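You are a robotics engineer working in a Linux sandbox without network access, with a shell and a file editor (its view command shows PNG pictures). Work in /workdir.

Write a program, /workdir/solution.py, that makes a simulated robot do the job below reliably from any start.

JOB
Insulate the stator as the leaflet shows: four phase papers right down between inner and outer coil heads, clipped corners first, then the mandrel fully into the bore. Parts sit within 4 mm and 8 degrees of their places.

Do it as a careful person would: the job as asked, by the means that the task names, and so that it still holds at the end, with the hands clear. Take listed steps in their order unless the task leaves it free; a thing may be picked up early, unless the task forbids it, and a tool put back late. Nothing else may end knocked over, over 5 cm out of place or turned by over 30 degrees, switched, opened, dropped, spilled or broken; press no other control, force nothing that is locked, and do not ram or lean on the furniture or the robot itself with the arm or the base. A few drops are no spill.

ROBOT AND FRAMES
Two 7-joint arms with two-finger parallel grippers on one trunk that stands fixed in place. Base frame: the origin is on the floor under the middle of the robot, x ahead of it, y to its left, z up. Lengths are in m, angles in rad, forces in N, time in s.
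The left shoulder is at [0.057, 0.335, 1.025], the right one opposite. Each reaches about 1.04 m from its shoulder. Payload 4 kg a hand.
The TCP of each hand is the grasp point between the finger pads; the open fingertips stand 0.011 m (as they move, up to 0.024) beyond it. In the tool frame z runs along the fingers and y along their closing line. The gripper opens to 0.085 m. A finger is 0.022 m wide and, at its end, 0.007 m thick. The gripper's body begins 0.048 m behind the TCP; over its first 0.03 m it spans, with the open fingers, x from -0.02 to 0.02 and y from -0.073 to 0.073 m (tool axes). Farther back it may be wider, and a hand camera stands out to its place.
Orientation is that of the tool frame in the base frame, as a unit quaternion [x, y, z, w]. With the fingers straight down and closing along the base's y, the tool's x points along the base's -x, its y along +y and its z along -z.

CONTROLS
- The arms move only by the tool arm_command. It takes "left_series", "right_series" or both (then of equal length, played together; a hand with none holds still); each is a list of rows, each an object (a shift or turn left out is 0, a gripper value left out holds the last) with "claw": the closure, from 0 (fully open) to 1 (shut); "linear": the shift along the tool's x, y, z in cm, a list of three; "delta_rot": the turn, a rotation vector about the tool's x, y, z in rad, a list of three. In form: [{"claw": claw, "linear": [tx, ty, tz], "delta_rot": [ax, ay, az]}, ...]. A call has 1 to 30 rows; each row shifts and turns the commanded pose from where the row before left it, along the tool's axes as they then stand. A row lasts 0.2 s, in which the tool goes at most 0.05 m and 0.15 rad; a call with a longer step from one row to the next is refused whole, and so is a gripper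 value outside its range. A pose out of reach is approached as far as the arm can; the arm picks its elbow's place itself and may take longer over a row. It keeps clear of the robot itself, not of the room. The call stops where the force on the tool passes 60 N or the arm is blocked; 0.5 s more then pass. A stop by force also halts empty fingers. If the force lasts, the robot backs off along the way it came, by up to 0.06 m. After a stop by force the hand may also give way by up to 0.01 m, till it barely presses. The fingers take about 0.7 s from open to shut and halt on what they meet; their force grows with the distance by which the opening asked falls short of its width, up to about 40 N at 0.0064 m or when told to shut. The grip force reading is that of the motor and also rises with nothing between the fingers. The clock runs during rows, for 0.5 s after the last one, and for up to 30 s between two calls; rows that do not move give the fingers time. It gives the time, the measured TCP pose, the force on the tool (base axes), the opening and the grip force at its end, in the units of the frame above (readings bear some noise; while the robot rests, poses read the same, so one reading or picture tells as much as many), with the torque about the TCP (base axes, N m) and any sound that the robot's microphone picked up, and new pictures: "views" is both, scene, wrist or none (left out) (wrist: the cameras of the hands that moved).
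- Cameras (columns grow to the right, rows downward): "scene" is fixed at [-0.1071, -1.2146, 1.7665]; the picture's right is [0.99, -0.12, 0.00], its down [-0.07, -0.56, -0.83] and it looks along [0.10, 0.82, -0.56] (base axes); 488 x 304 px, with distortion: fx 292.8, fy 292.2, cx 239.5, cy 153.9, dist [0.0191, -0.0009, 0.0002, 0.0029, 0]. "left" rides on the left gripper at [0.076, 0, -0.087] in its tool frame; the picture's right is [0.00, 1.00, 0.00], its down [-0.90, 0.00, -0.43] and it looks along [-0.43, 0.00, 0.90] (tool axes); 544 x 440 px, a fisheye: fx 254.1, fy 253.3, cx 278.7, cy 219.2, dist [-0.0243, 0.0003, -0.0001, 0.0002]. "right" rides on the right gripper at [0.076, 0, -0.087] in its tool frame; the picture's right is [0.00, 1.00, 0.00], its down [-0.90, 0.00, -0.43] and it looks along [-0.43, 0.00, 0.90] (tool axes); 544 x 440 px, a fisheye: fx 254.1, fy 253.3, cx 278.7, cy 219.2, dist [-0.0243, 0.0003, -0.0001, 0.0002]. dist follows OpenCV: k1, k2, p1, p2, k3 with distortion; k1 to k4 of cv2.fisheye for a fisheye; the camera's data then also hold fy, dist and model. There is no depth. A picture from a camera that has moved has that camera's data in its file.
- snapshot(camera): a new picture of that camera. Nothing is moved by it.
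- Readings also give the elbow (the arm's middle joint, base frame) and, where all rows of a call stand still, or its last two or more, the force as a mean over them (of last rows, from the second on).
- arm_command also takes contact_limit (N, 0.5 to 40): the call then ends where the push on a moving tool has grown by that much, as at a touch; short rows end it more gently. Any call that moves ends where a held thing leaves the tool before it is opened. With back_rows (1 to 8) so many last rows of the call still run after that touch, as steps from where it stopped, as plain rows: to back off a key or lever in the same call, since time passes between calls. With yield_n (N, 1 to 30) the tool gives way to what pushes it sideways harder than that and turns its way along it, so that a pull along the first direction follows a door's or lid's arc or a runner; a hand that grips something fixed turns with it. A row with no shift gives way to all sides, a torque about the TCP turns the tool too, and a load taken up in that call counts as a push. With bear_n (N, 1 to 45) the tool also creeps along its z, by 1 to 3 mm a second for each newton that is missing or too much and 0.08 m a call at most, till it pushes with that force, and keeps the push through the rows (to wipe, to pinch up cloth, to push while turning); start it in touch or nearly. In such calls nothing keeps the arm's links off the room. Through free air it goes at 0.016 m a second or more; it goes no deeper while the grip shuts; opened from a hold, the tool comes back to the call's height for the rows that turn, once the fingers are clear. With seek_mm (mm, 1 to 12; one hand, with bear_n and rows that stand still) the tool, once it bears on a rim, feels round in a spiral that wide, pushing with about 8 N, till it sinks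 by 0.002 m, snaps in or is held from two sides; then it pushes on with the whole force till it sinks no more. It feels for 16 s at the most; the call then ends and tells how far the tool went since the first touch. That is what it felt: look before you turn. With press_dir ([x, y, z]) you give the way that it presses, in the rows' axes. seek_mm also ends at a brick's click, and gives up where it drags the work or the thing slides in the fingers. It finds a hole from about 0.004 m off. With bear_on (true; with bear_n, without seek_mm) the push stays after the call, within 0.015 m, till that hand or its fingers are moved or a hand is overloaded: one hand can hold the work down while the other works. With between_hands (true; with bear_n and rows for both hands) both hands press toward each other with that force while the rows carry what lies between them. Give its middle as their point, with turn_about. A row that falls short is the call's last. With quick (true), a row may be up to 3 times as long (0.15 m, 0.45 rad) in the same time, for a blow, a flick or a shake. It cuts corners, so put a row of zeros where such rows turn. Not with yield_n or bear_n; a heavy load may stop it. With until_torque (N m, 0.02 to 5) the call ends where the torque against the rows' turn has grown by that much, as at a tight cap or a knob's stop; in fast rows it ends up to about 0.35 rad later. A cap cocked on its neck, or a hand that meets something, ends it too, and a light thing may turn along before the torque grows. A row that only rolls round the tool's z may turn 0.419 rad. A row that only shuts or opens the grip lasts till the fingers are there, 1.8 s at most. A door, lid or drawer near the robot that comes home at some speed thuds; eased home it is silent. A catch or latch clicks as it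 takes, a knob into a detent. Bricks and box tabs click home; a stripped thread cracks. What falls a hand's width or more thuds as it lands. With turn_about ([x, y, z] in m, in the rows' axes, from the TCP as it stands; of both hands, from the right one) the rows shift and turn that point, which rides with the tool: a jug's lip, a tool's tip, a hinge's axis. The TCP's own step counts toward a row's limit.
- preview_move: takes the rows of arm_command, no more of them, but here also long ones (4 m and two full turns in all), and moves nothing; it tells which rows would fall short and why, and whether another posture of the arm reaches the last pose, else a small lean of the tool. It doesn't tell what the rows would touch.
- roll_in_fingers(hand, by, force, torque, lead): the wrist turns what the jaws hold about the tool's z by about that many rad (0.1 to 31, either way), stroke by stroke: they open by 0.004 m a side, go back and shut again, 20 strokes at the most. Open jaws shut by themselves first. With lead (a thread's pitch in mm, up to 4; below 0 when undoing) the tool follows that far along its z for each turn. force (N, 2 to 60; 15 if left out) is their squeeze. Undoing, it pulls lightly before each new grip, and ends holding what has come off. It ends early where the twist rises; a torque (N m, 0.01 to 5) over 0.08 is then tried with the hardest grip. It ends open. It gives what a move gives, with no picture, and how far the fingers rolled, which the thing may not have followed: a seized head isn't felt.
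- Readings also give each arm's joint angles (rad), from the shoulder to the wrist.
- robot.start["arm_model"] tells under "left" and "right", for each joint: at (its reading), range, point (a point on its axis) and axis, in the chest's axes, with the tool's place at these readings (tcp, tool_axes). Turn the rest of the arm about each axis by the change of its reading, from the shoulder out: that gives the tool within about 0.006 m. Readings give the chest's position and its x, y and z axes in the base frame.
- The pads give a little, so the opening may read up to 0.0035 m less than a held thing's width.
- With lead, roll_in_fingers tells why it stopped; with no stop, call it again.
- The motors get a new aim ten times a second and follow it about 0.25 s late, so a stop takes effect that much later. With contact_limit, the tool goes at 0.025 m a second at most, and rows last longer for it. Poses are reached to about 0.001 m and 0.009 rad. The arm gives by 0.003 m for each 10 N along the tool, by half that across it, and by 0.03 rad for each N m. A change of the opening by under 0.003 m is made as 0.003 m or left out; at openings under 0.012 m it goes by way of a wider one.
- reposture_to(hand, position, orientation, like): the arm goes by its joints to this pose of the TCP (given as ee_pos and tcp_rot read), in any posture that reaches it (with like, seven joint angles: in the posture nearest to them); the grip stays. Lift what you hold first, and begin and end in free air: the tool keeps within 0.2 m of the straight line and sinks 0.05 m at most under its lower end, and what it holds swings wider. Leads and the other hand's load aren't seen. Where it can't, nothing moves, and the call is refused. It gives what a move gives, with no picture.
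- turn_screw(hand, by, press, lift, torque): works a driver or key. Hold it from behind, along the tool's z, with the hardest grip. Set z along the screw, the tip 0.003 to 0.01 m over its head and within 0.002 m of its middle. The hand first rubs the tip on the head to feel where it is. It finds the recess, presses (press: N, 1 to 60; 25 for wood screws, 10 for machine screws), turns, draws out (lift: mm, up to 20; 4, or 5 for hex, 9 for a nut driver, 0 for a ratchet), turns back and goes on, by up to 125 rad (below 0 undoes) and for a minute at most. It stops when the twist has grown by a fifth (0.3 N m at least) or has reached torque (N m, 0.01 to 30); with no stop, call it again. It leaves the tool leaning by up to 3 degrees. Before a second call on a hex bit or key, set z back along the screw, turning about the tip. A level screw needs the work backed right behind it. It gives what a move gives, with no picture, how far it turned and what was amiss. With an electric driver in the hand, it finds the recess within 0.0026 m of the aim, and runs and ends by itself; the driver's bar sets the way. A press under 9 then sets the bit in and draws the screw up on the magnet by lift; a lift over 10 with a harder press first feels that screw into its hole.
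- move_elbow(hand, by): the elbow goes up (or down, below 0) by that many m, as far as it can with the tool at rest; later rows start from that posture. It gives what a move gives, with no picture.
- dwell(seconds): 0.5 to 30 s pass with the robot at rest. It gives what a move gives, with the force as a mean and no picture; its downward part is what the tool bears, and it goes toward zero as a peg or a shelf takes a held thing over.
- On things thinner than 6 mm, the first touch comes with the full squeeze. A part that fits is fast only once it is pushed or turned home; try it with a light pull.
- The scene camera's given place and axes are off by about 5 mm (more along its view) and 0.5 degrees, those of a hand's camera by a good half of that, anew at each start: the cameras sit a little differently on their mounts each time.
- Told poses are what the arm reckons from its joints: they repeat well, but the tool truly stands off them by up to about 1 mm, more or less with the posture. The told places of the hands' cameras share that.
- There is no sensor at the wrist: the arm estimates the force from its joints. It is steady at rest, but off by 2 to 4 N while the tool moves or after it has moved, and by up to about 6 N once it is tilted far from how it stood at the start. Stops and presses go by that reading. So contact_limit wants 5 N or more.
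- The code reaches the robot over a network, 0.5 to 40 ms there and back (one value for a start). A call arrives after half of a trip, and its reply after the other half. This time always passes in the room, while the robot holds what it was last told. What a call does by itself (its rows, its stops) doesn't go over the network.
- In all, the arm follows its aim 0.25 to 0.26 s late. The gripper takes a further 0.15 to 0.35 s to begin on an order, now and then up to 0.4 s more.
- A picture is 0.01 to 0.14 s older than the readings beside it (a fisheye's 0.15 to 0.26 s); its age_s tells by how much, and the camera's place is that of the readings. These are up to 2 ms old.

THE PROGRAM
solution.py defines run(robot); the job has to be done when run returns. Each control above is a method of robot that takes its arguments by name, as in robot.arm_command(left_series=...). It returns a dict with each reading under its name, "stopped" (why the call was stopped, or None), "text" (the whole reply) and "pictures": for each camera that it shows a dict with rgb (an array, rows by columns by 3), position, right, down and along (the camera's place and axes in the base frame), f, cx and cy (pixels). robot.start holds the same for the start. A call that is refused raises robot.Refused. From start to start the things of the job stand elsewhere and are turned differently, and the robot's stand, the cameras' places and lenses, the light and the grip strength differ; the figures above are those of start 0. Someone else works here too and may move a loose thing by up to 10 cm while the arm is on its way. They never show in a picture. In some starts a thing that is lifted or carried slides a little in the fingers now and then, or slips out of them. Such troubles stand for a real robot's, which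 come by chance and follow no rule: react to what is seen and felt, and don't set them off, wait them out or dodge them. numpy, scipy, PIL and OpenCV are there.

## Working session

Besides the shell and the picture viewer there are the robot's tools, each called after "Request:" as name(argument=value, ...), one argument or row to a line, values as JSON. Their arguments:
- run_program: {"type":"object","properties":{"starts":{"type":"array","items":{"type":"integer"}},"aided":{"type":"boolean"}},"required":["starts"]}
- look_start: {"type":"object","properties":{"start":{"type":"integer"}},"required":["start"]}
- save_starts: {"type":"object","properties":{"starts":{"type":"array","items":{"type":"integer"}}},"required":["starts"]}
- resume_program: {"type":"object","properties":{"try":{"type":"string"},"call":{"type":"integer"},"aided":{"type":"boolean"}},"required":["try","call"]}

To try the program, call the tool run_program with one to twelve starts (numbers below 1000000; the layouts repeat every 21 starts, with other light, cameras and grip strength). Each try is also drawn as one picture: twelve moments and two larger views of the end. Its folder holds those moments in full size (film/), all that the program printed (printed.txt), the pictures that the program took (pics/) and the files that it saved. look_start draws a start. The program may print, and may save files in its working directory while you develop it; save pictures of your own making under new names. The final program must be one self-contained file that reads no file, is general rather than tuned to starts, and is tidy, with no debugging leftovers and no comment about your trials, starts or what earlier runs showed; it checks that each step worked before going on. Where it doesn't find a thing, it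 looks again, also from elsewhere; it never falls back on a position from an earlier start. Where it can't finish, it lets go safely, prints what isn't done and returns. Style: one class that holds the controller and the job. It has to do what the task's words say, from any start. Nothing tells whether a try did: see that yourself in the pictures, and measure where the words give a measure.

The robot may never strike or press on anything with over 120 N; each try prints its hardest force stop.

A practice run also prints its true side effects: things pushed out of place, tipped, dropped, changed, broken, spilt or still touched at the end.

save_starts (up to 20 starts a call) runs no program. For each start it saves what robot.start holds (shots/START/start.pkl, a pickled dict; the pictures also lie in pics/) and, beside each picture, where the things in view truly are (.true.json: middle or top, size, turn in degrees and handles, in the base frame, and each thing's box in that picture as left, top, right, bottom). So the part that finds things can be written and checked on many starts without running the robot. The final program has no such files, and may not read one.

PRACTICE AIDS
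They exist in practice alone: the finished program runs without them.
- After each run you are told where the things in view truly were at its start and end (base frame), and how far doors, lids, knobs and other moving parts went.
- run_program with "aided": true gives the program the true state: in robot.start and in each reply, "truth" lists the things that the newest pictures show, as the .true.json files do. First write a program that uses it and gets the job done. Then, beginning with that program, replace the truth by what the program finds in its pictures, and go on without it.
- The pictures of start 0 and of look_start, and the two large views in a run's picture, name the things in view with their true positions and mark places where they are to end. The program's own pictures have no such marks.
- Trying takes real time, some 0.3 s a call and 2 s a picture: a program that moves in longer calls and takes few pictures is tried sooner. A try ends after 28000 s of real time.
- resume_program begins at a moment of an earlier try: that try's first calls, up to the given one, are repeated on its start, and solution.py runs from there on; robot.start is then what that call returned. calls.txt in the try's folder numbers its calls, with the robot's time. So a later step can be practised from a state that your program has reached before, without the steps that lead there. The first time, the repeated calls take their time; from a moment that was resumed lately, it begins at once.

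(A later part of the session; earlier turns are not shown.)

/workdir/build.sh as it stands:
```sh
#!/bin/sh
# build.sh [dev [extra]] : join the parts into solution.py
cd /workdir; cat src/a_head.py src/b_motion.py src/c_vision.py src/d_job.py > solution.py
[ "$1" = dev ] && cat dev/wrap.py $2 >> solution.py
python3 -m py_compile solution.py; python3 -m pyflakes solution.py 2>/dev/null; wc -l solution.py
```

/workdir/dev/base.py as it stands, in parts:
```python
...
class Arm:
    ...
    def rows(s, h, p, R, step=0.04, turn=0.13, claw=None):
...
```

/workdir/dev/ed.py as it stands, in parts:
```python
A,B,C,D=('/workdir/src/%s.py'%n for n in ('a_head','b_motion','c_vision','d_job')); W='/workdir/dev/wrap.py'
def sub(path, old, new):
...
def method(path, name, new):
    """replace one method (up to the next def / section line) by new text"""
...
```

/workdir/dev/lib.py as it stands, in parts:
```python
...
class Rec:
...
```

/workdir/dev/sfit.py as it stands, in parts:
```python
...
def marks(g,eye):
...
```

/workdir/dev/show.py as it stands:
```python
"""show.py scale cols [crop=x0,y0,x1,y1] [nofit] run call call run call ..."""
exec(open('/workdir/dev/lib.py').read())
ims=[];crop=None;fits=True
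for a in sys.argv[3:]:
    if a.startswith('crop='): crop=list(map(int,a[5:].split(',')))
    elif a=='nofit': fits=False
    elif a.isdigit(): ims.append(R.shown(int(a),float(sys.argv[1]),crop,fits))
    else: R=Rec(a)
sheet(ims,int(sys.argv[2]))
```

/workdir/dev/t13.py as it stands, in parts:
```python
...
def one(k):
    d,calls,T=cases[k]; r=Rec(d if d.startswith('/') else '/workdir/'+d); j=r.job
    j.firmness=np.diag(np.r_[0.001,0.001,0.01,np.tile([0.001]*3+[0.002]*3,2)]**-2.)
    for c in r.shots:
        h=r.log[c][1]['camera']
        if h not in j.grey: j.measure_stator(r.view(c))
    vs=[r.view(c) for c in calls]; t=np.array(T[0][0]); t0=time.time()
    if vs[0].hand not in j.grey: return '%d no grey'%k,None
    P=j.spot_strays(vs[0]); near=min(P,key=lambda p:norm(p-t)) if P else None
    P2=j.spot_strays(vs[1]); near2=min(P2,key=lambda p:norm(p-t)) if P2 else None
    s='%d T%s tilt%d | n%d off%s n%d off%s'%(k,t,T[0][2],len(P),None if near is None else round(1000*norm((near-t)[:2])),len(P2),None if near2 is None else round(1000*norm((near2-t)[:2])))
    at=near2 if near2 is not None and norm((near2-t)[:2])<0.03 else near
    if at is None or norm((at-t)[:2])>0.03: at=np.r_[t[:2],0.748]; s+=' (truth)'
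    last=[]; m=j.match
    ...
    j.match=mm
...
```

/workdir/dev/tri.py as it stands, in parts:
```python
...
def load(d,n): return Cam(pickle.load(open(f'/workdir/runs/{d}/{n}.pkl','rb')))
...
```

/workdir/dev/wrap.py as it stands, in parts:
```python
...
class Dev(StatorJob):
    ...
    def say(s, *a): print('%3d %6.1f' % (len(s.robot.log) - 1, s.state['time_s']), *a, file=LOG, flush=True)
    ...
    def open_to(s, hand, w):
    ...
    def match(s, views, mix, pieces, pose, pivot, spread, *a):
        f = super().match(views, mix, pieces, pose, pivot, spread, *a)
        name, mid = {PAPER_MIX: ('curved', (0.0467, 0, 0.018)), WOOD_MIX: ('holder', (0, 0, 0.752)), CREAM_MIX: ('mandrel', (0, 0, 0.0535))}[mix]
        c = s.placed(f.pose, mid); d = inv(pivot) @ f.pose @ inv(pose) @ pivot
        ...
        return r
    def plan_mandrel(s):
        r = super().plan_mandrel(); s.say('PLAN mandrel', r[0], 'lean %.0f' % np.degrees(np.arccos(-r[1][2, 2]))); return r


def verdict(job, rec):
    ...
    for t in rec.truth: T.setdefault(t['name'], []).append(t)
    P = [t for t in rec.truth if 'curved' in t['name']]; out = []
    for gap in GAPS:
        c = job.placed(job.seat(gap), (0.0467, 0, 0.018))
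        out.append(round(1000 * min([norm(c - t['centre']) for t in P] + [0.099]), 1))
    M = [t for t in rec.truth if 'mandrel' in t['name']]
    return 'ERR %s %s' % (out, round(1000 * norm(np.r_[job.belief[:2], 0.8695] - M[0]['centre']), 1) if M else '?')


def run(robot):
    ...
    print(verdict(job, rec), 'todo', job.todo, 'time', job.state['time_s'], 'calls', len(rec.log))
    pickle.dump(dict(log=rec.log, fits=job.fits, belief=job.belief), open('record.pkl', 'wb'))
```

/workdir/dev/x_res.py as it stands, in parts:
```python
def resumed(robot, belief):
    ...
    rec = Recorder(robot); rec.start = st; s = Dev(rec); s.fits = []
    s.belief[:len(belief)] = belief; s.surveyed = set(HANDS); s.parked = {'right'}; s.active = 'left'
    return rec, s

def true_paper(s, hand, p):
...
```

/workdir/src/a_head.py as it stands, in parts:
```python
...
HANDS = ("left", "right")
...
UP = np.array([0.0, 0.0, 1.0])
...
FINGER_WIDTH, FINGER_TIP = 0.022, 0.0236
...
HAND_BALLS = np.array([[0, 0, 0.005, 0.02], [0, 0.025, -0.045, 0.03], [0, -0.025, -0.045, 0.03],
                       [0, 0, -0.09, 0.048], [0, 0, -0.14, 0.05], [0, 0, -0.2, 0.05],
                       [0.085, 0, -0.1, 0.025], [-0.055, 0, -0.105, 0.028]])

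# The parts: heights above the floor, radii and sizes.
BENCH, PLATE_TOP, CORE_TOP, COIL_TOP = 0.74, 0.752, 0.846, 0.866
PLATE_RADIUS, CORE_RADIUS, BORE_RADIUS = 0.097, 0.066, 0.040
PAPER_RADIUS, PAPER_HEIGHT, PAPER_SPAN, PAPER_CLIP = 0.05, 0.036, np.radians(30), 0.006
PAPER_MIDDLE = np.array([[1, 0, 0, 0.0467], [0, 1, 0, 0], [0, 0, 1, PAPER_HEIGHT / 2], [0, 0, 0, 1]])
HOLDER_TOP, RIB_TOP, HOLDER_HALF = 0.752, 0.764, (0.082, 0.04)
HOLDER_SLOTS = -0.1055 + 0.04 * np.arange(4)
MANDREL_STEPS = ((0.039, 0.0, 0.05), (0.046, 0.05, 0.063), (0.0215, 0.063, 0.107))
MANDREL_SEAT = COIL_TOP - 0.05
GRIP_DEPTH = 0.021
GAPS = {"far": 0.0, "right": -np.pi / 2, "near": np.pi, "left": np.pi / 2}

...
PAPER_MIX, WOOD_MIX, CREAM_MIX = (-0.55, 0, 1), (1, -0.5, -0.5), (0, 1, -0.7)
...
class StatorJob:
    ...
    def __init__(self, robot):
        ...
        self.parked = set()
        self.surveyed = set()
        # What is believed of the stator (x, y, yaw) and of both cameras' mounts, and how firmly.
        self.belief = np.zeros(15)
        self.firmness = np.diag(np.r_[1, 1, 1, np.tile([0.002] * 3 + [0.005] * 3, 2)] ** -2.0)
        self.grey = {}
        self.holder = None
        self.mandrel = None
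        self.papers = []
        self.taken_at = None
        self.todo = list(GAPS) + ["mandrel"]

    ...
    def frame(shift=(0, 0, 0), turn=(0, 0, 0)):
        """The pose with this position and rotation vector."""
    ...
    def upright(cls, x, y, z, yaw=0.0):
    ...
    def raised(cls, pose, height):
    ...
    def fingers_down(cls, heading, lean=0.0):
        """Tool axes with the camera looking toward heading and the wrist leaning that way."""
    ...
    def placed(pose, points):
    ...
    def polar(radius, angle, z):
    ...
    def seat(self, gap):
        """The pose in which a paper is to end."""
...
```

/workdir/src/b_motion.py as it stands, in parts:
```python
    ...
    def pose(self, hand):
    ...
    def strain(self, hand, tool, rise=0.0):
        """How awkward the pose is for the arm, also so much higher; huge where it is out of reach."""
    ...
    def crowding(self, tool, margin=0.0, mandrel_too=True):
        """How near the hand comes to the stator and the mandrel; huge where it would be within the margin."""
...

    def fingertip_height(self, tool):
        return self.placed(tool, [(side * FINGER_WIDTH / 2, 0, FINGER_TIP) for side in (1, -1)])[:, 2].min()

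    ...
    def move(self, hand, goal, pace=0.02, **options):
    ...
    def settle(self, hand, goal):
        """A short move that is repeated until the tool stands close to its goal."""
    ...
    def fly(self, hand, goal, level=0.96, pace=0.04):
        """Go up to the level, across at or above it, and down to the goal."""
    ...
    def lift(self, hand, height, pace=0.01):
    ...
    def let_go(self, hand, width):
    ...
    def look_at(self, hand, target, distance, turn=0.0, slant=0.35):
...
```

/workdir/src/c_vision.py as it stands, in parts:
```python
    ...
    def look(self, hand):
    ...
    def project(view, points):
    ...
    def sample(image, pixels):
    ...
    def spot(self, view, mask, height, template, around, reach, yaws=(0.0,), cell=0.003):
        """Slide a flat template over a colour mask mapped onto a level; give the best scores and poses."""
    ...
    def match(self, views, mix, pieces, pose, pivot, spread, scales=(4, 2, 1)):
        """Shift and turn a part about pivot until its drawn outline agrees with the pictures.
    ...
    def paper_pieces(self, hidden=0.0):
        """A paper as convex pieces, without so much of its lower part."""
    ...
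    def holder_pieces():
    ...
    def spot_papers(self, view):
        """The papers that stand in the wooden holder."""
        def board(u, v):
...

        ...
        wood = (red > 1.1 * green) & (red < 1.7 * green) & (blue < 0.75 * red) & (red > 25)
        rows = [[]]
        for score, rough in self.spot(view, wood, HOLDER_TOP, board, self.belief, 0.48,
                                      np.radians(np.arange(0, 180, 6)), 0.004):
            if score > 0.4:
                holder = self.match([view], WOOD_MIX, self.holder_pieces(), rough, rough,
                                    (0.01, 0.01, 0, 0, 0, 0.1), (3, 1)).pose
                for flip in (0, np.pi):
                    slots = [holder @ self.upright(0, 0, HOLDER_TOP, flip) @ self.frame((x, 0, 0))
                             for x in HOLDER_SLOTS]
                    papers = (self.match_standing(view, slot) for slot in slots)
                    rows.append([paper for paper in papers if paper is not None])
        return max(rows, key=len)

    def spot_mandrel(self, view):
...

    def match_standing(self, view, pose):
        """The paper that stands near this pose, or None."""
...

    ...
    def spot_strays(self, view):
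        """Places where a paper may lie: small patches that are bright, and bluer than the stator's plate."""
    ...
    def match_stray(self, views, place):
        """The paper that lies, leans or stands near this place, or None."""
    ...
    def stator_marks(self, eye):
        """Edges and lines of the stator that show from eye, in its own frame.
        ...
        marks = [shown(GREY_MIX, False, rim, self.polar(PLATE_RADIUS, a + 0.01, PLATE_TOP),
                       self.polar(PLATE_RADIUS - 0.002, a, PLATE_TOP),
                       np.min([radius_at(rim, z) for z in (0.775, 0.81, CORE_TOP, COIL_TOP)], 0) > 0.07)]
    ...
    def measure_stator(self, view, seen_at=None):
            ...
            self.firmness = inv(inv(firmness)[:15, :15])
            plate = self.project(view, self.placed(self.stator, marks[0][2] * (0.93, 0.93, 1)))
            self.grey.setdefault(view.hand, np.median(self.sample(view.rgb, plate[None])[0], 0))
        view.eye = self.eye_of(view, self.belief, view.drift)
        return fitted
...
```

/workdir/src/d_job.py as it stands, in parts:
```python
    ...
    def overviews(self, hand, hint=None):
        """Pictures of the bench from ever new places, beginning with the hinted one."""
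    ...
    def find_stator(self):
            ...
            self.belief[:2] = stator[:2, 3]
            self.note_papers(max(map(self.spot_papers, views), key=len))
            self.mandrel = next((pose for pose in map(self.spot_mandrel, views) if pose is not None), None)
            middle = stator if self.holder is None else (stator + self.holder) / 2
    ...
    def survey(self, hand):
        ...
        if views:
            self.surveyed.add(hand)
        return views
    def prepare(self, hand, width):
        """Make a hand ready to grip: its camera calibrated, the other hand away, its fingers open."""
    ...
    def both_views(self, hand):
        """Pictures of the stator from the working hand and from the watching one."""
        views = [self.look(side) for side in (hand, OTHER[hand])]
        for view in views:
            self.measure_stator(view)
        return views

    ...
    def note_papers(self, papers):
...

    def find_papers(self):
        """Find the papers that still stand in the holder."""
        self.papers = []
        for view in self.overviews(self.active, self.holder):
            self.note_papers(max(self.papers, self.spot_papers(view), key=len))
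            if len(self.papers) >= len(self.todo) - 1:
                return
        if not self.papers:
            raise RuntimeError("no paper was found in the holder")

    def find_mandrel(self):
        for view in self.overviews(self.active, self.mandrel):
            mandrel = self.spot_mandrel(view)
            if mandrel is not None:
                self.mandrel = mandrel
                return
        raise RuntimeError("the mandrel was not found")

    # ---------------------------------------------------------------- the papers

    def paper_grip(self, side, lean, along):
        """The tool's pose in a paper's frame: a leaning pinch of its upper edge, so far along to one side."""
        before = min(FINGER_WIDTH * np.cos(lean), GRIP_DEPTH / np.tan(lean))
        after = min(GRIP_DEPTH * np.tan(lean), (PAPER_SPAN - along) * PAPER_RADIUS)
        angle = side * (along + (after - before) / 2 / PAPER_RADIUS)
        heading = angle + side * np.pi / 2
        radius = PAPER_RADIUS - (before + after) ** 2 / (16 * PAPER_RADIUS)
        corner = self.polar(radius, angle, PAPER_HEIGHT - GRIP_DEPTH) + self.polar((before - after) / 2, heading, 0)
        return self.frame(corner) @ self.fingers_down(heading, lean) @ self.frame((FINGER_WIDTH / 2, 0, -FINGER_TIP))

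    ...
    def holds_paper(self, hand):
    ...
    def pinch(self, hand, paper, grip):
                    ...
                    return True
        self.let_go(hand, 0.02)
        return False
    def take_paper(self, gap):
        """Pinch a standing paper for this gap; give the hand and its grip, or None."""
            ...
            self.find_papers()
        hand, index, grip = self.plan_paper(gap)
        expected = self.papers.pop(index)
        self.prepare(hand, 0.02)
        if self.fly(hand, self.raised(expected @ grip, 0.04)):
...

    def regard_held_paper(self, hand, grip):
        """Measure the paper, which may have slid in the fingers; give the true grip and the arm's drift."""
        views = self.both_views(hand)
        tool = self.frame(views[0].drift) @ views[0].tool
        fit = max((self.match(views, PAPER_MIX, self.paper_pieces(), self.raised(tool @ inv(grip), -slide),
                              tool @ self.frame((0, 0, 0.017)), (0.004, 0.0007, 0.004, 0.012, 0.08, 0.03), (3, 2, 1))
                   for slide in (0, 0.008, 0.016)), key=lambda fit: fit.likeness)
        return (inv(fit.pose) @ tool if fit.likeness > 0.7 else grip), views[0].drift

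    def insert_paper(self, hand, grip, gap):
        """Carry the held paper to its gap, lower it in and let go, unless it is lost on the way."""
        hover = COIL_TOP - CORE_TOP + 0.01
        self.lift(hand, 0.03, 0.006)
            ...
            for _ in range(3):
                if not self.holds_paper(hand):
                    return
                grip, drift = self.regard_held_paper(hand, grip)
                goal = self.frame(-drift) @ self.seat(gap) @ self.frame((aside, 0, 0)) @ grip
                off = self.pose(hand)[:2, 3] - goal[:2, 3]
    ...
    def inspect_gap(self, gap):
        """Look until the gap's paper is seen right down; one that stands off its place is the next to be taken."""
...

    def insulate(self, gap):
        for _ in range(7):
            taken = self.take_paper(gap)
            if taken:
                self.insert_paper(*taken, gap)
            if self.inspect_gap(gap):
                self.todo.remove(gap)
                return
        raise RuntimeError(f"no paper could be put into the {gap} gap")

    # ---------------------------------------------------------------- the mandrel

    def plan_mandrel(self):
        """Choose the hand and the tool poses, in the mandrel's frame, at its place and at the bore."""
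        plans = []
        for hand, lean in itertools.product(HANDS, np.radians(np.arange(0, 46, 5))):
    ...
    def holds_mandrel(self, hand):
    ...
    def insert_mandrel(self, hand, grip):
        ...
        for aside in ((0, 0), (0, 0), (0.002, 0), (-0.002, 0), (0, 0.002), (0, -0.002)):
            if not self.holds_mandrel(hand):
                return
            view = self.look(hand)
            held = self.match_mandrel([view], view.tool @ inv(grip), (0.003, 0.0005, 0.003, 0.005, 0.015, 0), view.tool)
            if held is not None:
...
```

View /workdir/pics/a.png

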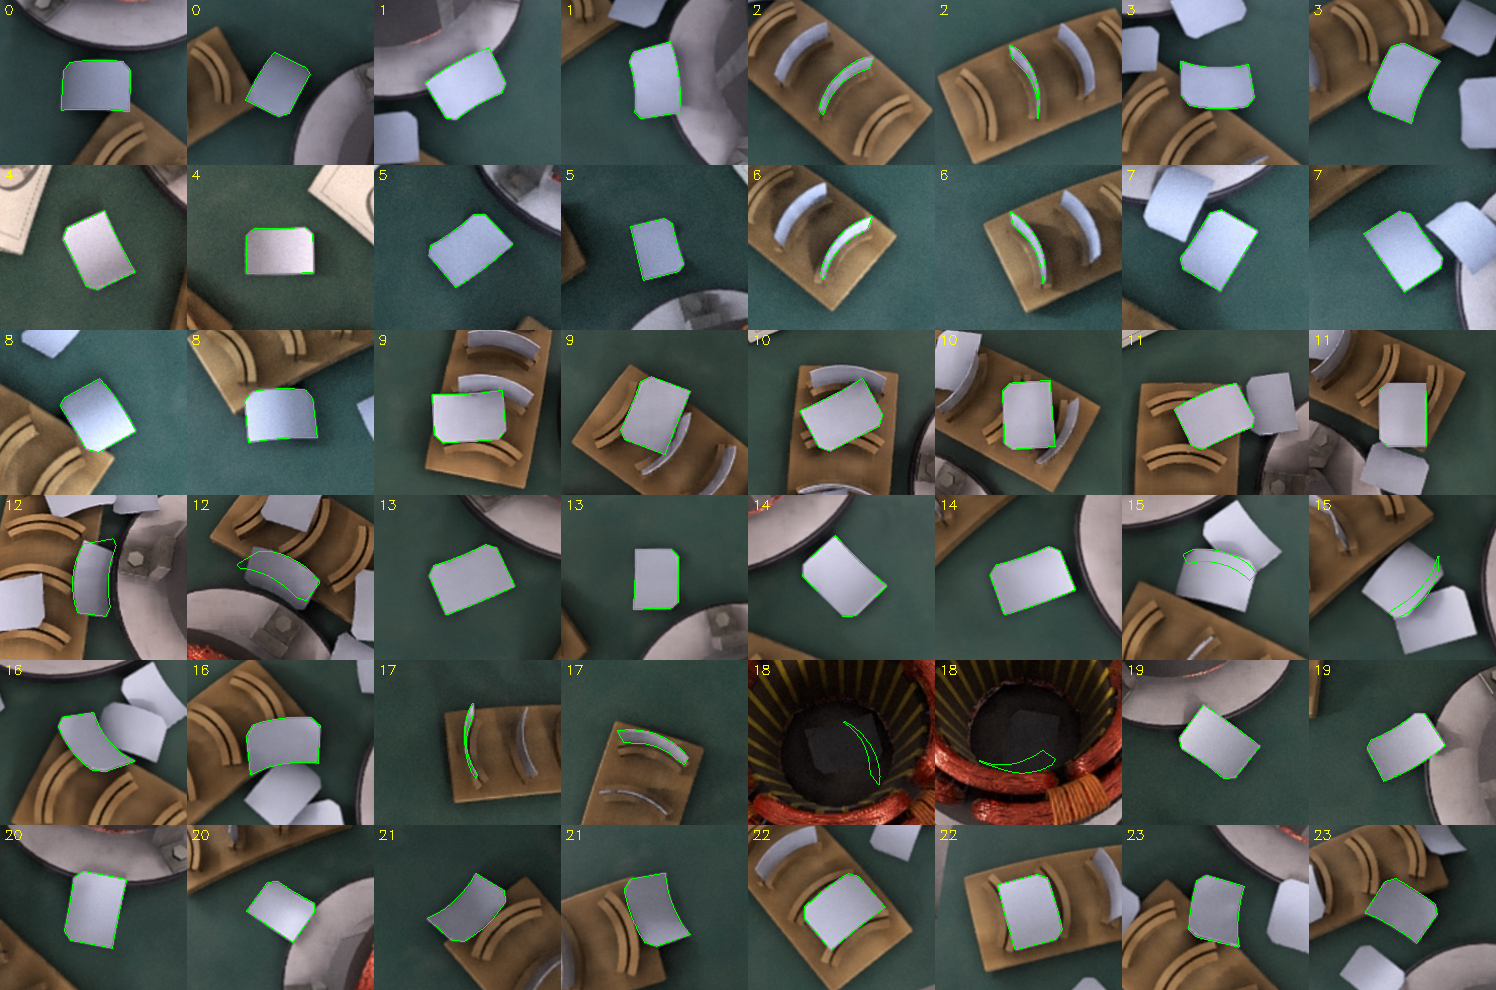

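```bash
cd /workdir && B=$(python3 -c "
import pickle;print([round(float(v),5) for v in pickle.load(open('/workdir/runs/023_start0/record.pkl','rb'))['belief']])") && echo $B && cat > dev/x_scoop.py <<EOF
BELIEF = $B
EOF
cat >> dev/x_scoop.py <<'EOF'

def run(robot):
    rec, s = resumed(robot, BELIEF); hand = 'left'
    try:
        mid, *_ = true_paper(s, hand, (0.5, 0.02, 0.74))
        for beta, psi, t0, push in ((45, 0, 18, 12), (50, 35, 30, 13), (55, 35, 30, 13), (50, 35, 27, 16)):
            paper = s.match_stray([s.look_at(hand, mid, 0.2, t) for t in (-0.8, 0.8)], mid)
            s.say('PAPER', (paper @ PAPER_MIDDLE)[:3, 3], paper[2, :3], mid)
            C = []; w = 0.016
            for end, flip in itertools.product((1, -1), (1, -1)):
                P = s.placed(paper, s.polar(PAPER_RADIUS, end * PAPER_SPAN, t0 / 1000))
                top = paper[:3, 2] * (1, 1, 0); top /= norm(top)
                u = -end * np.cross(UP, top); u *= np.sign(u @ (mid - P))
                b, p = np.radians([beta, psi])
                down = u * np.cos(b) - UP * np.sin(b); n = u * np.sin(b) + UP * np.cos(b)
                z = down * np.cos(p) - top * np.sin(p); y = flip * n; x = np.cross(y, z)
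                tool = np.eye(4); tool[:3, :3] = np.transpose([x, y, z])
                corner = z * FINGER_TIP - n * w / 2 + (x * np.sign(x @ top) * FINGER_WIDTH / 2 if psi else 0)
                tool[:3, 3] = np.r_[(P - 0.003 * u)[:2], BENCH + 0.007 * np.cos(b)] - corner
                cam = s.placed(tool, (0.085, 0, -0.1))[2] - BENCH
                C.append((s.strain(hand, tool) + s.crowding(tool) + 100 * (cam < 0.04) - cam, tool, u, end))
            cost, tool, u, end = min(C, key=lambda c: c[0]); s.say('cost', cost, end, u)
            s.open_to(hand, w)
            s.fly(hand, s.raised(tool, 0.02), level=0.85); s.settle(hand, s.raised(tool, 0.005))
            s.move(hand, s.raised(tool, -0.008), 0.002, contact_limit=5)
            s.say('touch', (s.pose(hand) - tool)[:3, 3], s.state[hand + '_ft_force'])
            start = s.aim[hand] = s.pose(hand); s.look(hand); s.say('SHOT', len(rec.log) - 1)
            s.move(hand, s.frame(u * (0.003 + push / 1000)) @ start, 0.002)
            s.say('pushed', (s.pose(hand) - start)[:3, 3], true_paper(s, hand, mid)); s.say('SHOT', len(rec.log) - 1)
            s.open_to(hand, 0); s.look(hand); s.say('SHOT', len(rec.log) - 1)
            at = s.pose(hand); s.lift(hand, 0.03, 0.006)
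            r = true_paper(s, hand, mid); s.say('SHOT', len(rec.log) - 1)
            s.say('RESULT', beta, psi, t0, push, s.state[hand + '_width'], r, 'in tool', s.placed(inv(s.pose(hand)), r[0]))
            s.move(hand, s.frame(-0.012 * u) @ at, 0.005); s.open_to(hand, 0.03); s.move(hand, s.aim[hand] @ s.frame((0, 0, -0.03)), 0.005); s.lift(hand, 0.03)
            mid, *_ = true_paper(s, hand, mid)
    except Exception:
        print(traceback.format_exc()[-300:])
    pickle.dump(dict(log=rec.log, fits=s.fits, belief=s.belief), open('record.pkl', 'wb'))
EOF
./build.sh dev "dev/x_res.py dev/x_scoop.py"
```

```text
[0.67071, -0.01891, 0.00154, -0.00073, 0.0036, -0.0003, -0.00023, 0.00483, 0.00019, 0.0, 0.0, 0.0, 0.0, 0.0, 0.0]
1159 solution.py
```

Request:
resume_program(
  try="023_start0",
  call=35,
  aided=true,
)

```text
start 0: the program ran to its end; ended at 277 s after 115 calls; force stops 0; side effects: none; picture: runs/025_start0/film.png
truly, at the start (base frame, m): curved phase paper middle [0.528, 0.207, 0.77], turned -24.0 degrees; curved phase paper middle [0.565, 0.191, 0.77], turned -24.0 degrees; curved phase paper middle [0.601, 0.174, 0.77], turned -24.0 degrees; curved phase paper middle [0.638, 0.158, 0.77], turned -24.0 degrees; short stepped mandrel middle [0.641, -0.29, 0.793], turned 126.0 degrees; phase paper holder middle [0.582, 0.183, 0.752], turned -24.0 degrees
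truly, at the end (base frame, m): curved phase paper middle [0.478, 0.038, 0.744], turned 146.0 degrees; curved phase paper middle [0.566, 0.191, 0.77], turned -25.0 degrees; curved phase paper middle [0.602, 0.174, 0.77], turned -24.0 degrees; curved phase paper middle [0.639, 0.157, 0.77], turned -24.0 degrees; short stepped mandrel middle [0.641, -0.29, 0.793], turned 126.0 degrees; phase paper holder middle [0.583, 0.183, 0.752], turned -25.0 degrees; ball bearing middle [0.56, -0.49, 0.744], turned -90.0 degrees; ball bearing middle [0.56, -0.56, 0.744], turned -90.0 degrees; cream terminal board middle [0.61, 0.43, 0.751], turned -10.0 degrees; preload washer middle [0.56, -0.64, 0.759], turned -90.0 degrees
```

```bash
cd /workdir && d=$(ls -d runs/* | tail -1); echo $d; grep -E "RESULT|touch|pushed|PAPER|cost|shut|SHOT" $d/log.txt | cut -c1-200
```

```text
runs/025_start0
  8   95.1 PAPER [0.5016 0.025  0.7451] [-0.9994  0.0325  0.0155] [0.501 0.024 0.744]
  8   95.1 cost 3.5494656018878628 -1 [ 0.8206 -0.5715  0.    ]
 13  116.2 touch [-0.0005 -0.0001 -0.0007] [-1.5, 0.4, 0.8]
 15  117.2 SHOT 15
 18  120.4 pushed [ 0.012  -0.0081  0.    ] (array([0.503, 0.022, 0.745]), 145.0, 90, [0.736, 0.753])
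 18  120.4 SHOT 18
 19  121.8 shut 0.0012 32.4 [-1.0, -0.8, -0.6] 
 21  122.8 SHOT 21
 24  125.7 SHOT 24
 24  125.7 RESULT 45 0 18 12 0.0012 (array([0.504, 0.021, 0.776]), 145.0, 90, [0.763, 0.789]) in tool [-0.0021  0.0066  0.0347]
 37  144.0 PAPER [0.4943 0.0299 0.7459] [-0.9997  0.0219  0.0069] [0.493 0.029 0.744]
 37  144.0 cost 0.16117713008558282 -1 [ 0.8173 -0.5762  0.    ]
 44  171.7 touch [ 0.0002  0.0003 -0.0014] [-2.9, -1.1, 1.7]
 46  172.7 SHOT 46
 49  176.0 pushed [ 0.0128 -0.0083  0.    ] (array([0.496, 0.027, 0.745]), 145.0, 90, [0.735, 0.755])
 49  176.0 SHOT 49
 50  177.6 shut 0.0016 32.6 [-3.2, -0.4, 3.2] 
 52  178.6 SHOT 52
 55  181.4 SHOT 55
 55  181.4 RESULT 50 35 30 13 0.0016 (array([0.497, 0.026, 0.776]), 145.0, 89, [0.76, 0.792]) in tool [ 0.0077 -0.0071  0.0352]
 67  201.9 PAPER [0.4882 0.0333 0.7439] [-0.9973  0.0739 -0.002 ] [0.487 0.033 0.744]
 67  201.9 cost 0.032759683648177315 -1 [ 0.8222 -0.5692  0.    ]
 71  216.3 touch [-0.      0.0004 -0.0012] [-4.5, 0.5, -0.6]
 73  217.3 SHOT 73
 76  220.6 pushed [ 0.0132 -0.0095  0.0002] (array([0.491, 0.031, 0.745]), 145.0, 90, [0.735, 0.755])
 76  220.6 SHOT 76
 77  221.9 shut 0.002 33.3 [-2.2, -0.2, 5.7] 
 79  223.0 SHOT 79
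 82  225.8 SHOT 82
 82  225.8 RESULT 55 35 30 13 0.0008 (array([0.493, 0.026, 0.77 ]), 146.0, 89, [0.754, 0.786]) in tool [ 0.0115 -0.0078  0.0404]
 94  245.9 PAPER [0.486  0.0328 0.744 ] [-0.9989  0.0466 -0.0015] [0.485 0.033 0.744]
 94  245.9 cost 0.2675963434702211 -1 [ 0.8181 -0.5751  0.    ]
 98  260.1 touch [ 0.0001  0.0007 -0.0011] [-3.5, 0.4, 0.6]
100  261.1 SHOT 100
103  264.7 pushed [ 0.016  -0.0113  0.    ] (array([0.488, 0.031, 0.746]), 144.0, 90, [0.735, 0.758])
103  264.7 SHOT 103
104  266.1 shut 0.0016 33.3 [-2.3, -0.6, 2.2] 
106  267.1 SHOT 106
109  269.8 SHOT 109
109  269.8 RESULT 50 35 27 16 0.0016 (array([0.49 , 0.029, 0.779]), 144.0, 90, [0.762, 0.795]) in tool [ 0.0066 -0.0062  0.0327]
```

```bash
cd /workdir && python3 dev/show.py 1.2 4 crop=130,110,430,360 nofit 025_start0 15 18 21 24 100 103 106 109 2>&1 | tail -3
```

```text
(no output)
```

View /workdir/pics/a.png

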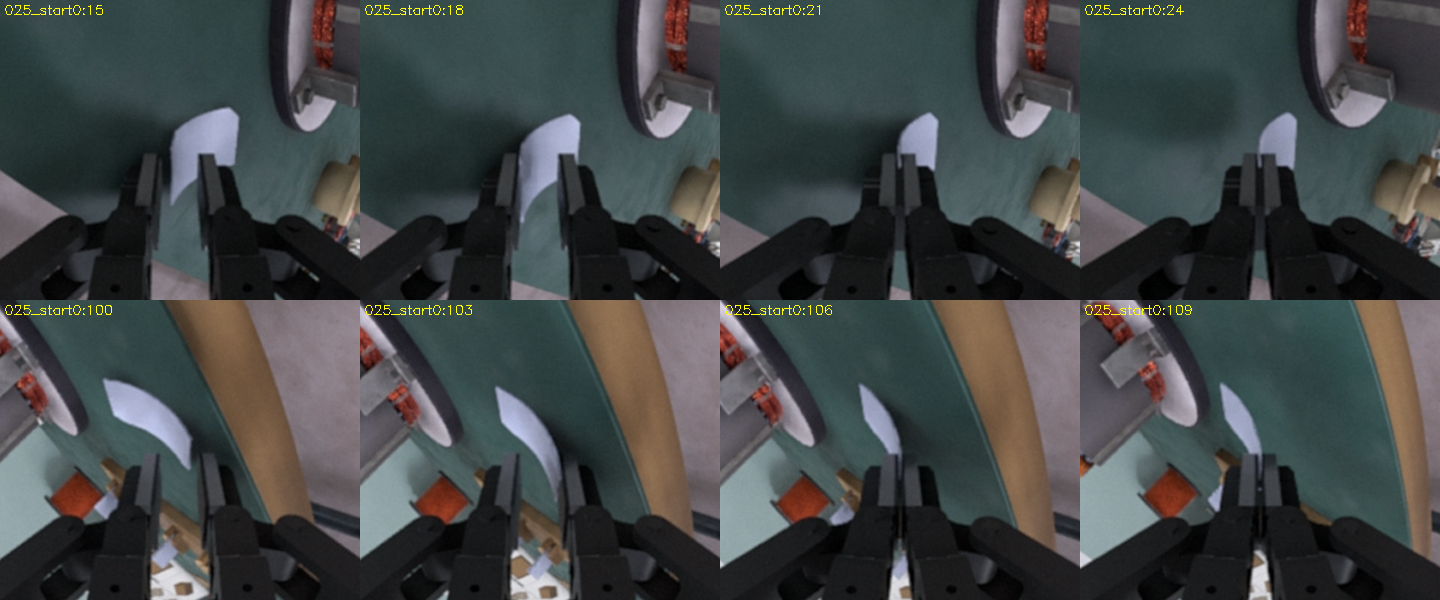

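```bash
cd /workdir && cp -r src dev/src_v2 && cat > dev/e2.py <<'EOF'
import sys; sys.path.insert(0,'/workdir/dev')
from ed import *
sub(A,'''                       [0.085, 0, -0.1, 0.025], [-0.055, 0, -0.105, 0.028]])
''','''                       [0.085, 0, -0.1, 0.025], [-0.055, 0, -0.105, 0.028]])
FINGER_OUTLINE = ((0, 0), (0.007, 0), (0.008, 0.01), (0.01, 0.022), (0.012, 0.036), (0.03, 0.047), (0.04, 0.07))
PINCH_WIDTH, PINCH_DEPTH, SCOOP_DEPTH = 0.02, 0.021, 0.011
''')
sub(A,'GRIP_DEPTH = 0.021\n','')
sub(A,'BENCH, PLATE_TOP, CORE_TOP, COIL_TOP = 0.74, 0.752, 0.846, 0.866','BENCH, PLATE_TOP, CLAMP_TOP, CORE_TOP, COIL_TOP = 0.74, 0.752, 0.775, 0.846, 0.866')
sub(A,'''        self.surveyed = set()
''','')
sub(A,'''        self.grey = {}
''','''        # The colour of the stator's grey plate in each camera that has been calibrated.
        self.grey = {}
''')
sub(A,'''        self.papers = []
''','''        self.papers = []
        self.strays = []
''')
s=open(D).read().replace('GRIP_DEPTH','PINCH_DEPTH').replace('self.let_go(hand, 0.02)','self.let_go(hand, PINCH_WIDTH)').replace('self.prepare(hand, 0.02)','self.prepare(hand, PINCH_WIDTH)').replace('self.surveyed.add(hand)','''plate = self.placed(self.stator, self.stator_marks((inv(self.stator) @ views[0].eye)[:3, 3])[0][4])
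            self.grey[hand] = np.median(self.sample(views[0].rgb, self.project(views[0], plate[None]))[0], 0)''').replace('self.surveyed','self.grey'); open(D,'w').write(s)
sub(C,'''            plate = self.project(view, self.placed(self.stator, marks[0][2] * (0.93, 0.93, 1)))
            self.grey.setdefault(view.hand, np.median(self.sample(view.rgb, plate[None])[0], 0))
''','')
sub(C,'self.polar(PLATE_RADIUS - 0.002, a, PLATE_TOP)','self.polar(PLATE_RADIUS - 0.007, a, PLATE_TOP)')
sub(B,'''    def fingertip_height(self, tool):''','''    def relief(self, points, margin):
        """The height of whatever stands on the bench within the margin of these points."""
        x, y, _ = self.placed(inv(self.stator), points).T
        radius = np.hypot(x, y) - margin
        zones = [(radius < CORE_RADIUS, CORE_TOP + PAPER_HEIGHT), (radius < PLATE_RADIUS, PLATE_TOP),
                 ((radius < PLATE_RADIUS) & (np.cos(3 * np.arctan2(y, x)) < -0.85), CLAMP_TOP)]
        if self.holder is not None:
            u, v, _ = self.placed(inv(self.holder), points).T
            board = (abs(u) < HOLDER_HALF[0] + margin) & (abs(v) < HOLDER_HALF[1] + margin)
            off_slot = abs(u - PAPER_RADIUS + v ** 2 / (2 * PAPER_RADIUS) - HOLDER_SLOTS[:, None]).min(0)
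            zones += [(board, HOLDER_TOP), (board & (abs(v) < 0.026 + margin) & (off_slot < 0.005 + margin), RIB_TOP)]
        if self.mandrel is not None:
            zones.append((norm((points - self.mandrel[:3, 3])[:, :2], axis=1) < MANDREL_STEPS[1][0] + margin,
                          self.mandrel[2, 3] + MANDREL_STEPS[2][2]))
        return np.max([np.where(inside, top, BENCH) for inside, top in zones], 0)

    def headroom(self, tool, width=PINCH_WIDTH):
        """How far the hand, opened so wide, could sink before it touched anything."""
        fingers = [(x, side * (width / 2 + out), FINGER_TIP - back, 0) for out, back in FINGER_OUTLINE
                   for side in (1, -1) for x in (-FINGER_WIDTH / 2, 0, FINGER_WIDTH / 2)]
        balls = np.r_[fingers, HAND_BALLS[3:] + (0, 0, 0, 0.003)]
        centres = self.placed(tool, balls[:, :3])
        return np.min(centres[:, 2] - balls[:, 3] - self.relief(centres, balls[:, 3] + 0.001))

    def fingertip_height(self, tool):''')
sub(C,'''        """The papers that stand in the wooden holder."""''','''        """Note the wooden holder and the papers in it, where the picture shows more of them than are known."""''')
sub(C,'''        rows = [[]]
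''','')
sub(C,'''                holder = self.match([view], WOOD_MIX, self.holder_pieces(), rough, rough,
                                    (0.01, 0.01, 0, 0, 0, 0.1), (3, 1)).pose
                for flip in (0, np.pi):
                    slots = [holder @ self.upright(0, 0, HOLDER_TOP, flip) @ self.frame((x, 0, 0))
                             for x in HOLDER_SLOTS]
                    papers = (self.match_standing(view, slot) for slot in slots)
                    rows.append([paper for paper in papers if paper is not None])
        return max(rows, key=len)
''','''                fitted = self.match_holder([view], rough)
                for holder in (fitted, fitted @ self.frame(turn=np.pi * UP)):
                    papers = [self.match_standing(view, holder @ self.frame((x, 0, HOLDER_TOP))) for x in HOLDER_SLOTS]
                    papers = [paper for paper in papers if paper is not None]
                    if len(papers) > len(self.papers):
                        self.holder, self.papers = holder, papers
''')
sub(C,'''    def match_standing(self''','''    def match_holder(self, views, pose):
        return self.match(views, WOOD_MIX, self.holder_pieces(), pose, pose, (0.01, 0.01, 0, 0, 0, 0.1), (3, 1)).pose

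    def match_standing(self''')
method(C,'spot_strays','''    def spot_strays(self, view, around, reach):
        """Places where a paper may lie, with scores: small bright patches that are bluer than the stator's plate."""
        def patch(u, v):
            radius = np.hypot(u, v)
            return radius < 0.013, abs(radius - 0.042) < 0.006

        red, green, blue = (view.rgb / self.grey.get(view.hand, 128)).transpose(2, 0, 1)
        paper = (blue > 1.09 * red) & (blue > green) & (blue > 0.5)
        return [(score, place[:3, 3] + (BENCH + 0.008) * UP)
                for score, place in self.spot(view, paper, BENCH + 0.008, patch, around, reach) if score > 0.3]
''')
sub(D,'''            self.note_papers(max(map(self.spot_papers, views), key=len))
''','''            for view in views:
                self.spot_papers(view)
''')
method(D,'note_papers','')
method(D,'find_papers','''    def find_papers(self):
        """Find the papers that still stand in the holder; where none does, the places where others may lie."""
        views = []
        for view in self.overviews(self.active, self.holder):
            self.spot_papers(view)
            if len(self.papers) >= len(self.todo) - 1:
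                return
            views.append(view)
        if not self.papers:
            sightings = [sighting for view in views for sighting in self.spot_strays(view, self.belief, 0.45)]
            for _, place in sorted(sightings, key=lambda sighting: -sighting[0]):
                if all(norm(place - other) > 0.04 for other in self.strays):
                    self.strays.append(place)

    def find_stray(self):
        """Look at each place where a paper may lie from two sides; give the first paper's pose, or None."""
        while self.strays:
            place = self.strays.pop(0)
            hand = min(self.grey, key=lambda hand: norm(self.shoulder[hand] - place))
            views = [self.look_at(hand, place, 0.2, turn) for turn in (-1.0, 1.0)]
            places = [near for view in views for _, near in self.spot_strays(view, place, 0.06)[:1]]
            paper = self.match_stray(views, np.mean(places, 0)) if places else None
            if paper is not None:
                self.strays.insert(0, (paper @ PAPER_MIDDLE)[:3, 3])
                if self.holder is not None:
                    self.holder = self.match_holder(views, self.holder)
                return paper
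        return None
''')
sub(D,'''        if not self.papers:
            self.find_papers()
        hand, index, grip''','''        hand, index, grip''')
sub(D,'''    def regard_held_paper(self''','''    def rim_grips(self):
        """Ways to hold a paper by its faces: a frame on its rim (z inward, y off the face) and the tool in it."""
        inset = SCOOP_DEPTH / 2
        spots = [(end * (PAPER_SPAN - inset / PAPER_RADIUS), z, end * np.pi / 2)
                 for end in (1, -1) for z in (0.008, 0.018, 0.032)]
        spots += [(angle, z, spin) for angle in (-0.3, 0, 0.3)
                  for z, spin in ((inset, 0), (PAPER_HEIGHT - inset, np.pi))]
        for (angle, z, spin), slant, roll in itertools.product(spots, (-0.7, -0.35, 0, 0.35, 0.7), (0, np.pi)):
            face = self.upright(*self.polar(PAPER_RADIUS, angle, z), angle) @ self.frame(turn=(spin, 0, 0))
            yield (face @ self.upright(0, 0, -inset, np.pi / 2),
                   self.frame((0, 0, SCOOP_DEPTH), (0, slant, 0))
                   @ self.upright(np.sign(slant) * FINGER_WIDTH / 2, 0, -FINGER_TIP, roll))

    def serving_cost(self, hand, grip, gap):
        """How awkward it is to lower a paper into the gap with this grip; huge where it cannot be done."""
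        tool = self.seat(gap) @ grip
        if grip[2, 2] > -0.6 or self.fingertip_height(grip) < 0.014:
            return 100.0
        return self.strain(hand, tool, 0.035) + 2 * (grip[2, 0] < 0)

    def scoop_poses(self, rim, hold, tip):
        """The tool poses from and to which one finger slides under a rim and tips the paper by this angle.

        Gives None where there is no room, else first a cost.
        """
        lower = np.sign(rim[2, 1])
        tipping = self.frame(turn=(lower * tip, 0, 0))
        hinge = self.frame((0, 0, 0.025))
        start = rim @ tipping @ self.frame((0, lower * (PINCH_WIDTH / 2 - 0.004), 0)) @ hold
        end = rim @ hinge @ tipping @ inv(hinge) @ self.frame((0, lower * PINCH_WIDTH / 2, 0)) @ hold
        inward = (rim @ tipping)[:3, 2]
        if start[2, 2] > -0.5:
            return None
        short = max(-0.001 - self.headroom(start), 0) / max(-inward[2], 0.1)
        start = self.frame(-short * inward) @ start
        end = self.raised(end, np.clip(-0.001 - self.headroom(end), 0, 0.004))
        if short > SCOOP_DEPTH - 0.002 or min(map(self.headroom, (start, end, start @ inv(hinge)))) < -0.0015:
            return None
        wedge = ((np.arcsin(-inward[2]) - 0.85) / 0.1) ** 2
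        return (tip / 0.4) ** 2 + (2 + wedge) * short / SCOOP_DEPTH + norm(hold[0, 2]), start, end

    def plan_scoop(self, paper, gap):
        """Choose the hand and the way to take up a fallen paper, if possible with a grip that serves the gap."""
        plans = []
        for (rim, hold), tip in itertools.product(self.rim_grips(), np.arange(0, 0.8, 0.11)):
            if poses := self.scoop_poses(paper @ rim, hold, tip):
                cost, start, end = poses
                plans += [(cost + self.strain(hand, start, 0.05) + min(self.serving_cost(hand, rim @ hold, gap), 6),
                           hand, rim @ hold, start, end) for hand in HANDS]
        cost, *plan = min(plans, key=lambda plan: plan[0], default=[100])
        if cost >= 100:
            raise RuntimeError("a fallen paper cannot be taken up")
        return plan

    def lay_down(self, hand, grip, gap):
        """Lay the held paper on the open bench, hollow side up and so that it can be taken with a better grip."""
        better = [(side, rim @ self.frame(turn=(0.45, 0, 0)) @ hold) for side in HANDS for rim, hold in self.rim_grips()
                  if abs(rim[2, 2]) < 0.5 and self.serving_cost(side, rim @ hold, gap) < 4]
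        plans = []
        for heading, roll in itertools.product(np.radians(np.arange(0, 360, 15)), repeat=2):
            tool = self.fingers_down(heading, 0.8) @ self.frame(turn=roll * UP)
            paper = tool @ inv(grip)
            if paper[2, 0] > -0.65:
                continue
            for aside in (-0.12, -0.06, 0, 0.06):
                place = self.placed(self.stator, (-0.165, aside, BENCH + 0.004))
                at = self.frame(place + 0.016 * UP - (paper @ PAPER_MIDDLE)[:3, 3]) @ tool
                lying = (self.upright(*place, np.arctan2(paper[1, 2], paper[0, 2]))
                         @ self.frame(turn=(0, np.pi / 2, 0)) @ inv(PAPER_MIDDLE))
                cost = sum(min((self.strain(side, tool, 0.05) + 100 * (self.headroom(tool) < -0.015)
                                for side, tool in uses), default=100)
                           for uses in ([(hand, at)], [(side, lying @ next_grip) for side, next_grip in better]))
                plans.append((cost + 10 * paper[2, 0], place, at))
        _, place, tool = min(plans, key=lambda plan: plan[0])
        self.fly(hand, self.raised(tool, max(0.007 - self.headroom(tool), 0)), pace=0.03)
        self.open_to(hand, PINCH_WIDTH)
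        self.move(hand, self.aim[hand] @ self.frame(-0.03 * UP), 0.005)
        self.strays[0] = place

    def take_stray(self, gap):
        """Take up a fallen paper by its faces; give the hand and a grip that serves the gap, or None."""
        paper = self.find_stray()
        if paper is None:
            return None
        hand, grip, start, end = self.plan_scoop(paper, gap)
        self.prepare(hand, PINCH_WIDTH)
        before = start @ self.frame(-0.025 * UP)
        if self.fly(hand, before) and self.settle(hand, before):
            self.move(hand, start, 0.003, contact_limit=8)
            self.move(hand, end, 0.002, contact_limit=12)
            self.open_to(hand, 0)
            self.taken_at = self.pose(hand)
            self.lift(hand, 0.02, 0.005)
        if not self.holds_paper(hand):
            self.let_go(hand, PINCH_WIDTH)
        elif self.serving_cost(hand, grip, gap) < 20:
            self.strays.pop(0)
            return hand, grip
        else:
            self.lay_down(hand, grip, gap)
        return None

    def regard_held_paper(self''')
method(D,'regard_held_paper','''    def regard_held_paper(self, hand, grip):
        """Measure the paper, which may have slid in the fingers; give the true grip and the arm's drift."""
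        views = self.both_views(hand)
        tool = self.frame(views[0].drift) @ views[0].tool
        paper = tool @ inv(grip)
        x, y, z = self.placed(grip, (0, 0, 0.017))
        pivot = paper @ self.upright(0, 0, z, np.arctan2(y, x))
        fit = max((self.match(views, PAPER_MIX, self.paper_pieces(), self.raised(paper, -slide), pivot,
                              (0.0007, 0.0015, 0.004, 0.08, 0.015, 0.08), (3, 2, 1))
                   for slide in (0, 0.008, 0.016)), key=lambda fit: fit.likeness)
        return (inv(fit.pose) @ tool if fit.likeness > 0.7 else grip), views[0].drift
''')
sub(D,'''                if not self.holds_paper(hand):
                    return
''','''                if not self.holds_paper(hand):
                    self.open_to(hand, PINCH_WIDTH)
                    return
''')
sub(D,'''            if not self.holds_mandrel(hand):
                return
''','''            if not self.holds_mandrel(hand):
                self.open_to(hand, 0.085)
                return
''')
method(D,'insulate','''    def insulate(self, gap):
        for _ in range(10):
            if not self.papers and not self.strays:
                self.find_papers()
                if not self.papers and not self.strays:
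                    raise RuntimeError("no paper was found")
            standing = bool(self.papers)
            taken = self.take_paper(gap) if standing else self.take_stray(gap)
            if taken:
                self.insert_paper(*taken, gap)
            if (taken or standing) and self.inspect_gap(gap):
                self.todo.remove(gap)
                return
        raise RuntimeError(f"no paper could be put into the {gap} gap")
''')
sub(W,'''    def plan_mandrel(s):''','''    def plan_scoop(s, paper, gap):
        s.say('NOTE stray', (paper @ PAPER_MIDDLE)[:3, 3], 'up', paper[2, :3].round(2), 'yaw %.0f' % np.degrees(np.arctan2(paper[1, 2], paper[0, 2])))
        s.cases = getattr(s, 'cases', []) + [(paper, s.holder, s.mandrel, s.belief.copy(), gap)]
        r = super().plan_scoop(paper, gap); g = r[1]
        s.say('NOTE scoop', r[0], 'tip at', (s.placed(g, (0, 0, FINGER_TIP)) * 1000).round(), 'dir', g[:3, 2].round(2), 'serve %.1f' % s.serving_cost(r[0], g, gap), 'start', r[2][:3, 3], r[2][:3, 2].round(2), 'push', ((r[3] - r[2])[:3, 3] * 1000).round(1), 'strain %.1f' % s.strain(r[0], r[2], 0.05)); return r
    def lay_down(s, *a):
        super().lay_down(*a); s.say('NOTE laid', s.strays[0])
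    def match_stray(s, views, place):
        s.quiet = True; s.last = []; r = super().match_stray(views, place); s.quiet = False
        s.say('stray fit', place, np.round(s.last[-4:], 2))
        if r is not None:
            c = (r @ PAPER_MIDDLE)[:3, 3]; T = sorted((t for t in s.robot.truth if 'curved' in t['name']), key=lambda t: norm(c - t['centre']))
            if T: s.say('   TRUE-est', ((T[0]['centre'] - c) * 1000).round(1), T[0]['tilt'])
            s.fits += [(v.call, s.project(v, s.placed(r, s.paper_pieces())).astype(np.float32)) for v in views]
        return r
    def plan_mandrel(s):''')
sub(W,'''        name, mid = {''','''        if getattr(s, 'quiet', False): s.last.append(f.likeness); return f
        name, mid = {''')
sub(W,'''        c = job.placed(job.seat(gap), (0.0467, 0, 0.018))''','''        c = job.placed(job.seat(gap), (0.0467, 0, 0.018)) + shift''')
sub(W,'''    P = [t for t in rec.truth if 'curved' in t['name']]; out = []''','''    P = [t for t in rec.truth if 'curved' in t['name']]; out = []
    near = np.round(job.belief[:2], 2) - job.belief[:2]; shift = np.r_[near * (norm(near) < 0.003), 0]''')
sub(W,"np.r_[job.belief[:2], 0.8695] - M[0]['centre']","np.r_[job.belief[:2], 0.8695] + shift - M[0]['centre']")
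sub(W,"belief=job.belief), open","belief=job.belief, cases=getattr(job, 'cases', [])), open")
EOF
python3 dev/e2.py && python3 --version && ./build.sh && sed -i "s/s.surveyed = set(HANDS)/s.grey = {h: 128 for h in HANDS}/" dev/x_res.py
```

```text
Python 3.13.15
1171 solution.py
```

```bash
cd /workdir && cat > dev/t14.py <<'EOF'
"""fit the recorded drops once: dev/cases.pkl"""
import sys; sys.path.insert(0,'/workdir/dev')
from lib import *
from multiprocessing import Pool
cases=pickle.load(open('/workdir/dev/drops.pkl','rb'))
def one(k):
    d,calls,T=cases[k]; r=Rec(d if d.startswith('/') else '/workdir/'+d); j=r.job
    vs=[r.view(c) for c in calls]; t=np.array(T[0][0])
    for c in r.shots[3:5]: j.spot_papers(r.view(c))
    j.holder=j.match_holder(vs[1:],j.holder)
    M=[x for x in r.log[0][2]['truth'] if 'mandrel' in x['name']]
    p=j.match_stray(vs[1:],np.r_[t[:2],0.748])
    return p,j.holder,j.upright(*M[0]['centre'][:2],BENCH) if M else None,j.belief,'left'
cv2.setNumThreads(1)
with Pool(2) as p: R=p.map(one,range(len(cases)))
pickle.dump(R,open('/workdir/dev/cases.pkl','wb'))
EOF
python3 dev/t14.py; cat > dev/t15.py <<'EOF'
import sys; sys.path.insert(0,'/workdir/dev')
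from lib import *
from multiprocessing import Pool
R=pickle.load(open('/workdir/dev/cases.pkl','rb'))
j=Rec('023_start0').job
def one(k):
    p,j.holder,j.mandrel,j.belief,gap=R[k]
    if p is None: return '%d none'%k
    t0=time.time(); o='%2d %s up%s '%(k,(p@PAPER_MIDDLE)[:3,3].round(3),p[2,:3].round(1))
    try: h,g,a,b=j.plan_scoop(p,gap)
    except RuntimeError as e: return o+str(e)
    sv=j.serving_cost(h,g,gap)
    o+='%s tip%s dir%s serve %.0f | z%s push%s strain %.1f %.0fs'%(h,(j.placed(g,(0,0,FINGER_TIP))*1000).round(),g[:3,2].round(1),sv,a[:3,2].round(1),((b-a)[:3,3]*1000).round(),j.strain(h,a,0.05),time.time()-t0)
    if sv>=20:
        got=[]; j.fly=lambda h,t,**k: got.append(t); j.open_to=j.move=lambda *a,**k:None; j.strays=[0]; t0=time.time()
        j.lay_down(h,g,gap); P=got[0]@inv(g)
        lying=j.upright(*j.strays[0],np.arctan2(P[1,2],P[0,2]))@j.frame(turn=(0,np.pi/2,0))@inv(PAPER_MIDDLE)
        o+='\n      lay %s up%s strain %.1f %.0fs'%((P@PAPER_MIDDLE)[:3,3].round(3),P[2,:3].round(1),j.strain(h,got[0]),time.time()-t0)
        try:
            h,g,a,b=j.plan_scoop(lying,gap); o+=' -> %s tip%s dir%s serve %.0f z%s push%s strain %.1f'%(h,(j.placed(g,(0,0,FINGER_TIP))*1000).round(),g[:3,2].round(1),j.serving_cost(h,g,gap),a[:3,2].round(1),((b-a)[:3,3]*1000).round(),j.strain(h,a,0.05))
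        except RuntimeError as e: o+=str(e)
    return o
cv2.setNumThreads(1)
with Pool(2) as p: print('\n'.join(p.map(one,range(len(R)))))
EOF
OMP_NUM_THREADS=1 python3 dev/t15.py
```

```text
multiprocessing.pool.RemoteTraceback: 
"""
Traceback (most recent call last):
  File "/workdir/dev/t15.py", line 16, in one
    j.lay_down(h,g,gap); P=got[0]@inv(g)
    ~~~~~~~~~~^^^^^^^^^
  File "<string>", line 977, in lay_down
ValueError: min() iterable argument is empty
"""

The above exception was the direct cause of the following exception:

Traceback (most recent call last):
  File "/workdir/dev/t15.py", line 24, in <module>
    with Pool(2) as p: print('\n'.join(p.map(one,range(len(R)))))
                                       ~~~~~^^^^^^^^^^^^^^^^^^^
ValueError: min() iterable argument is empty
```

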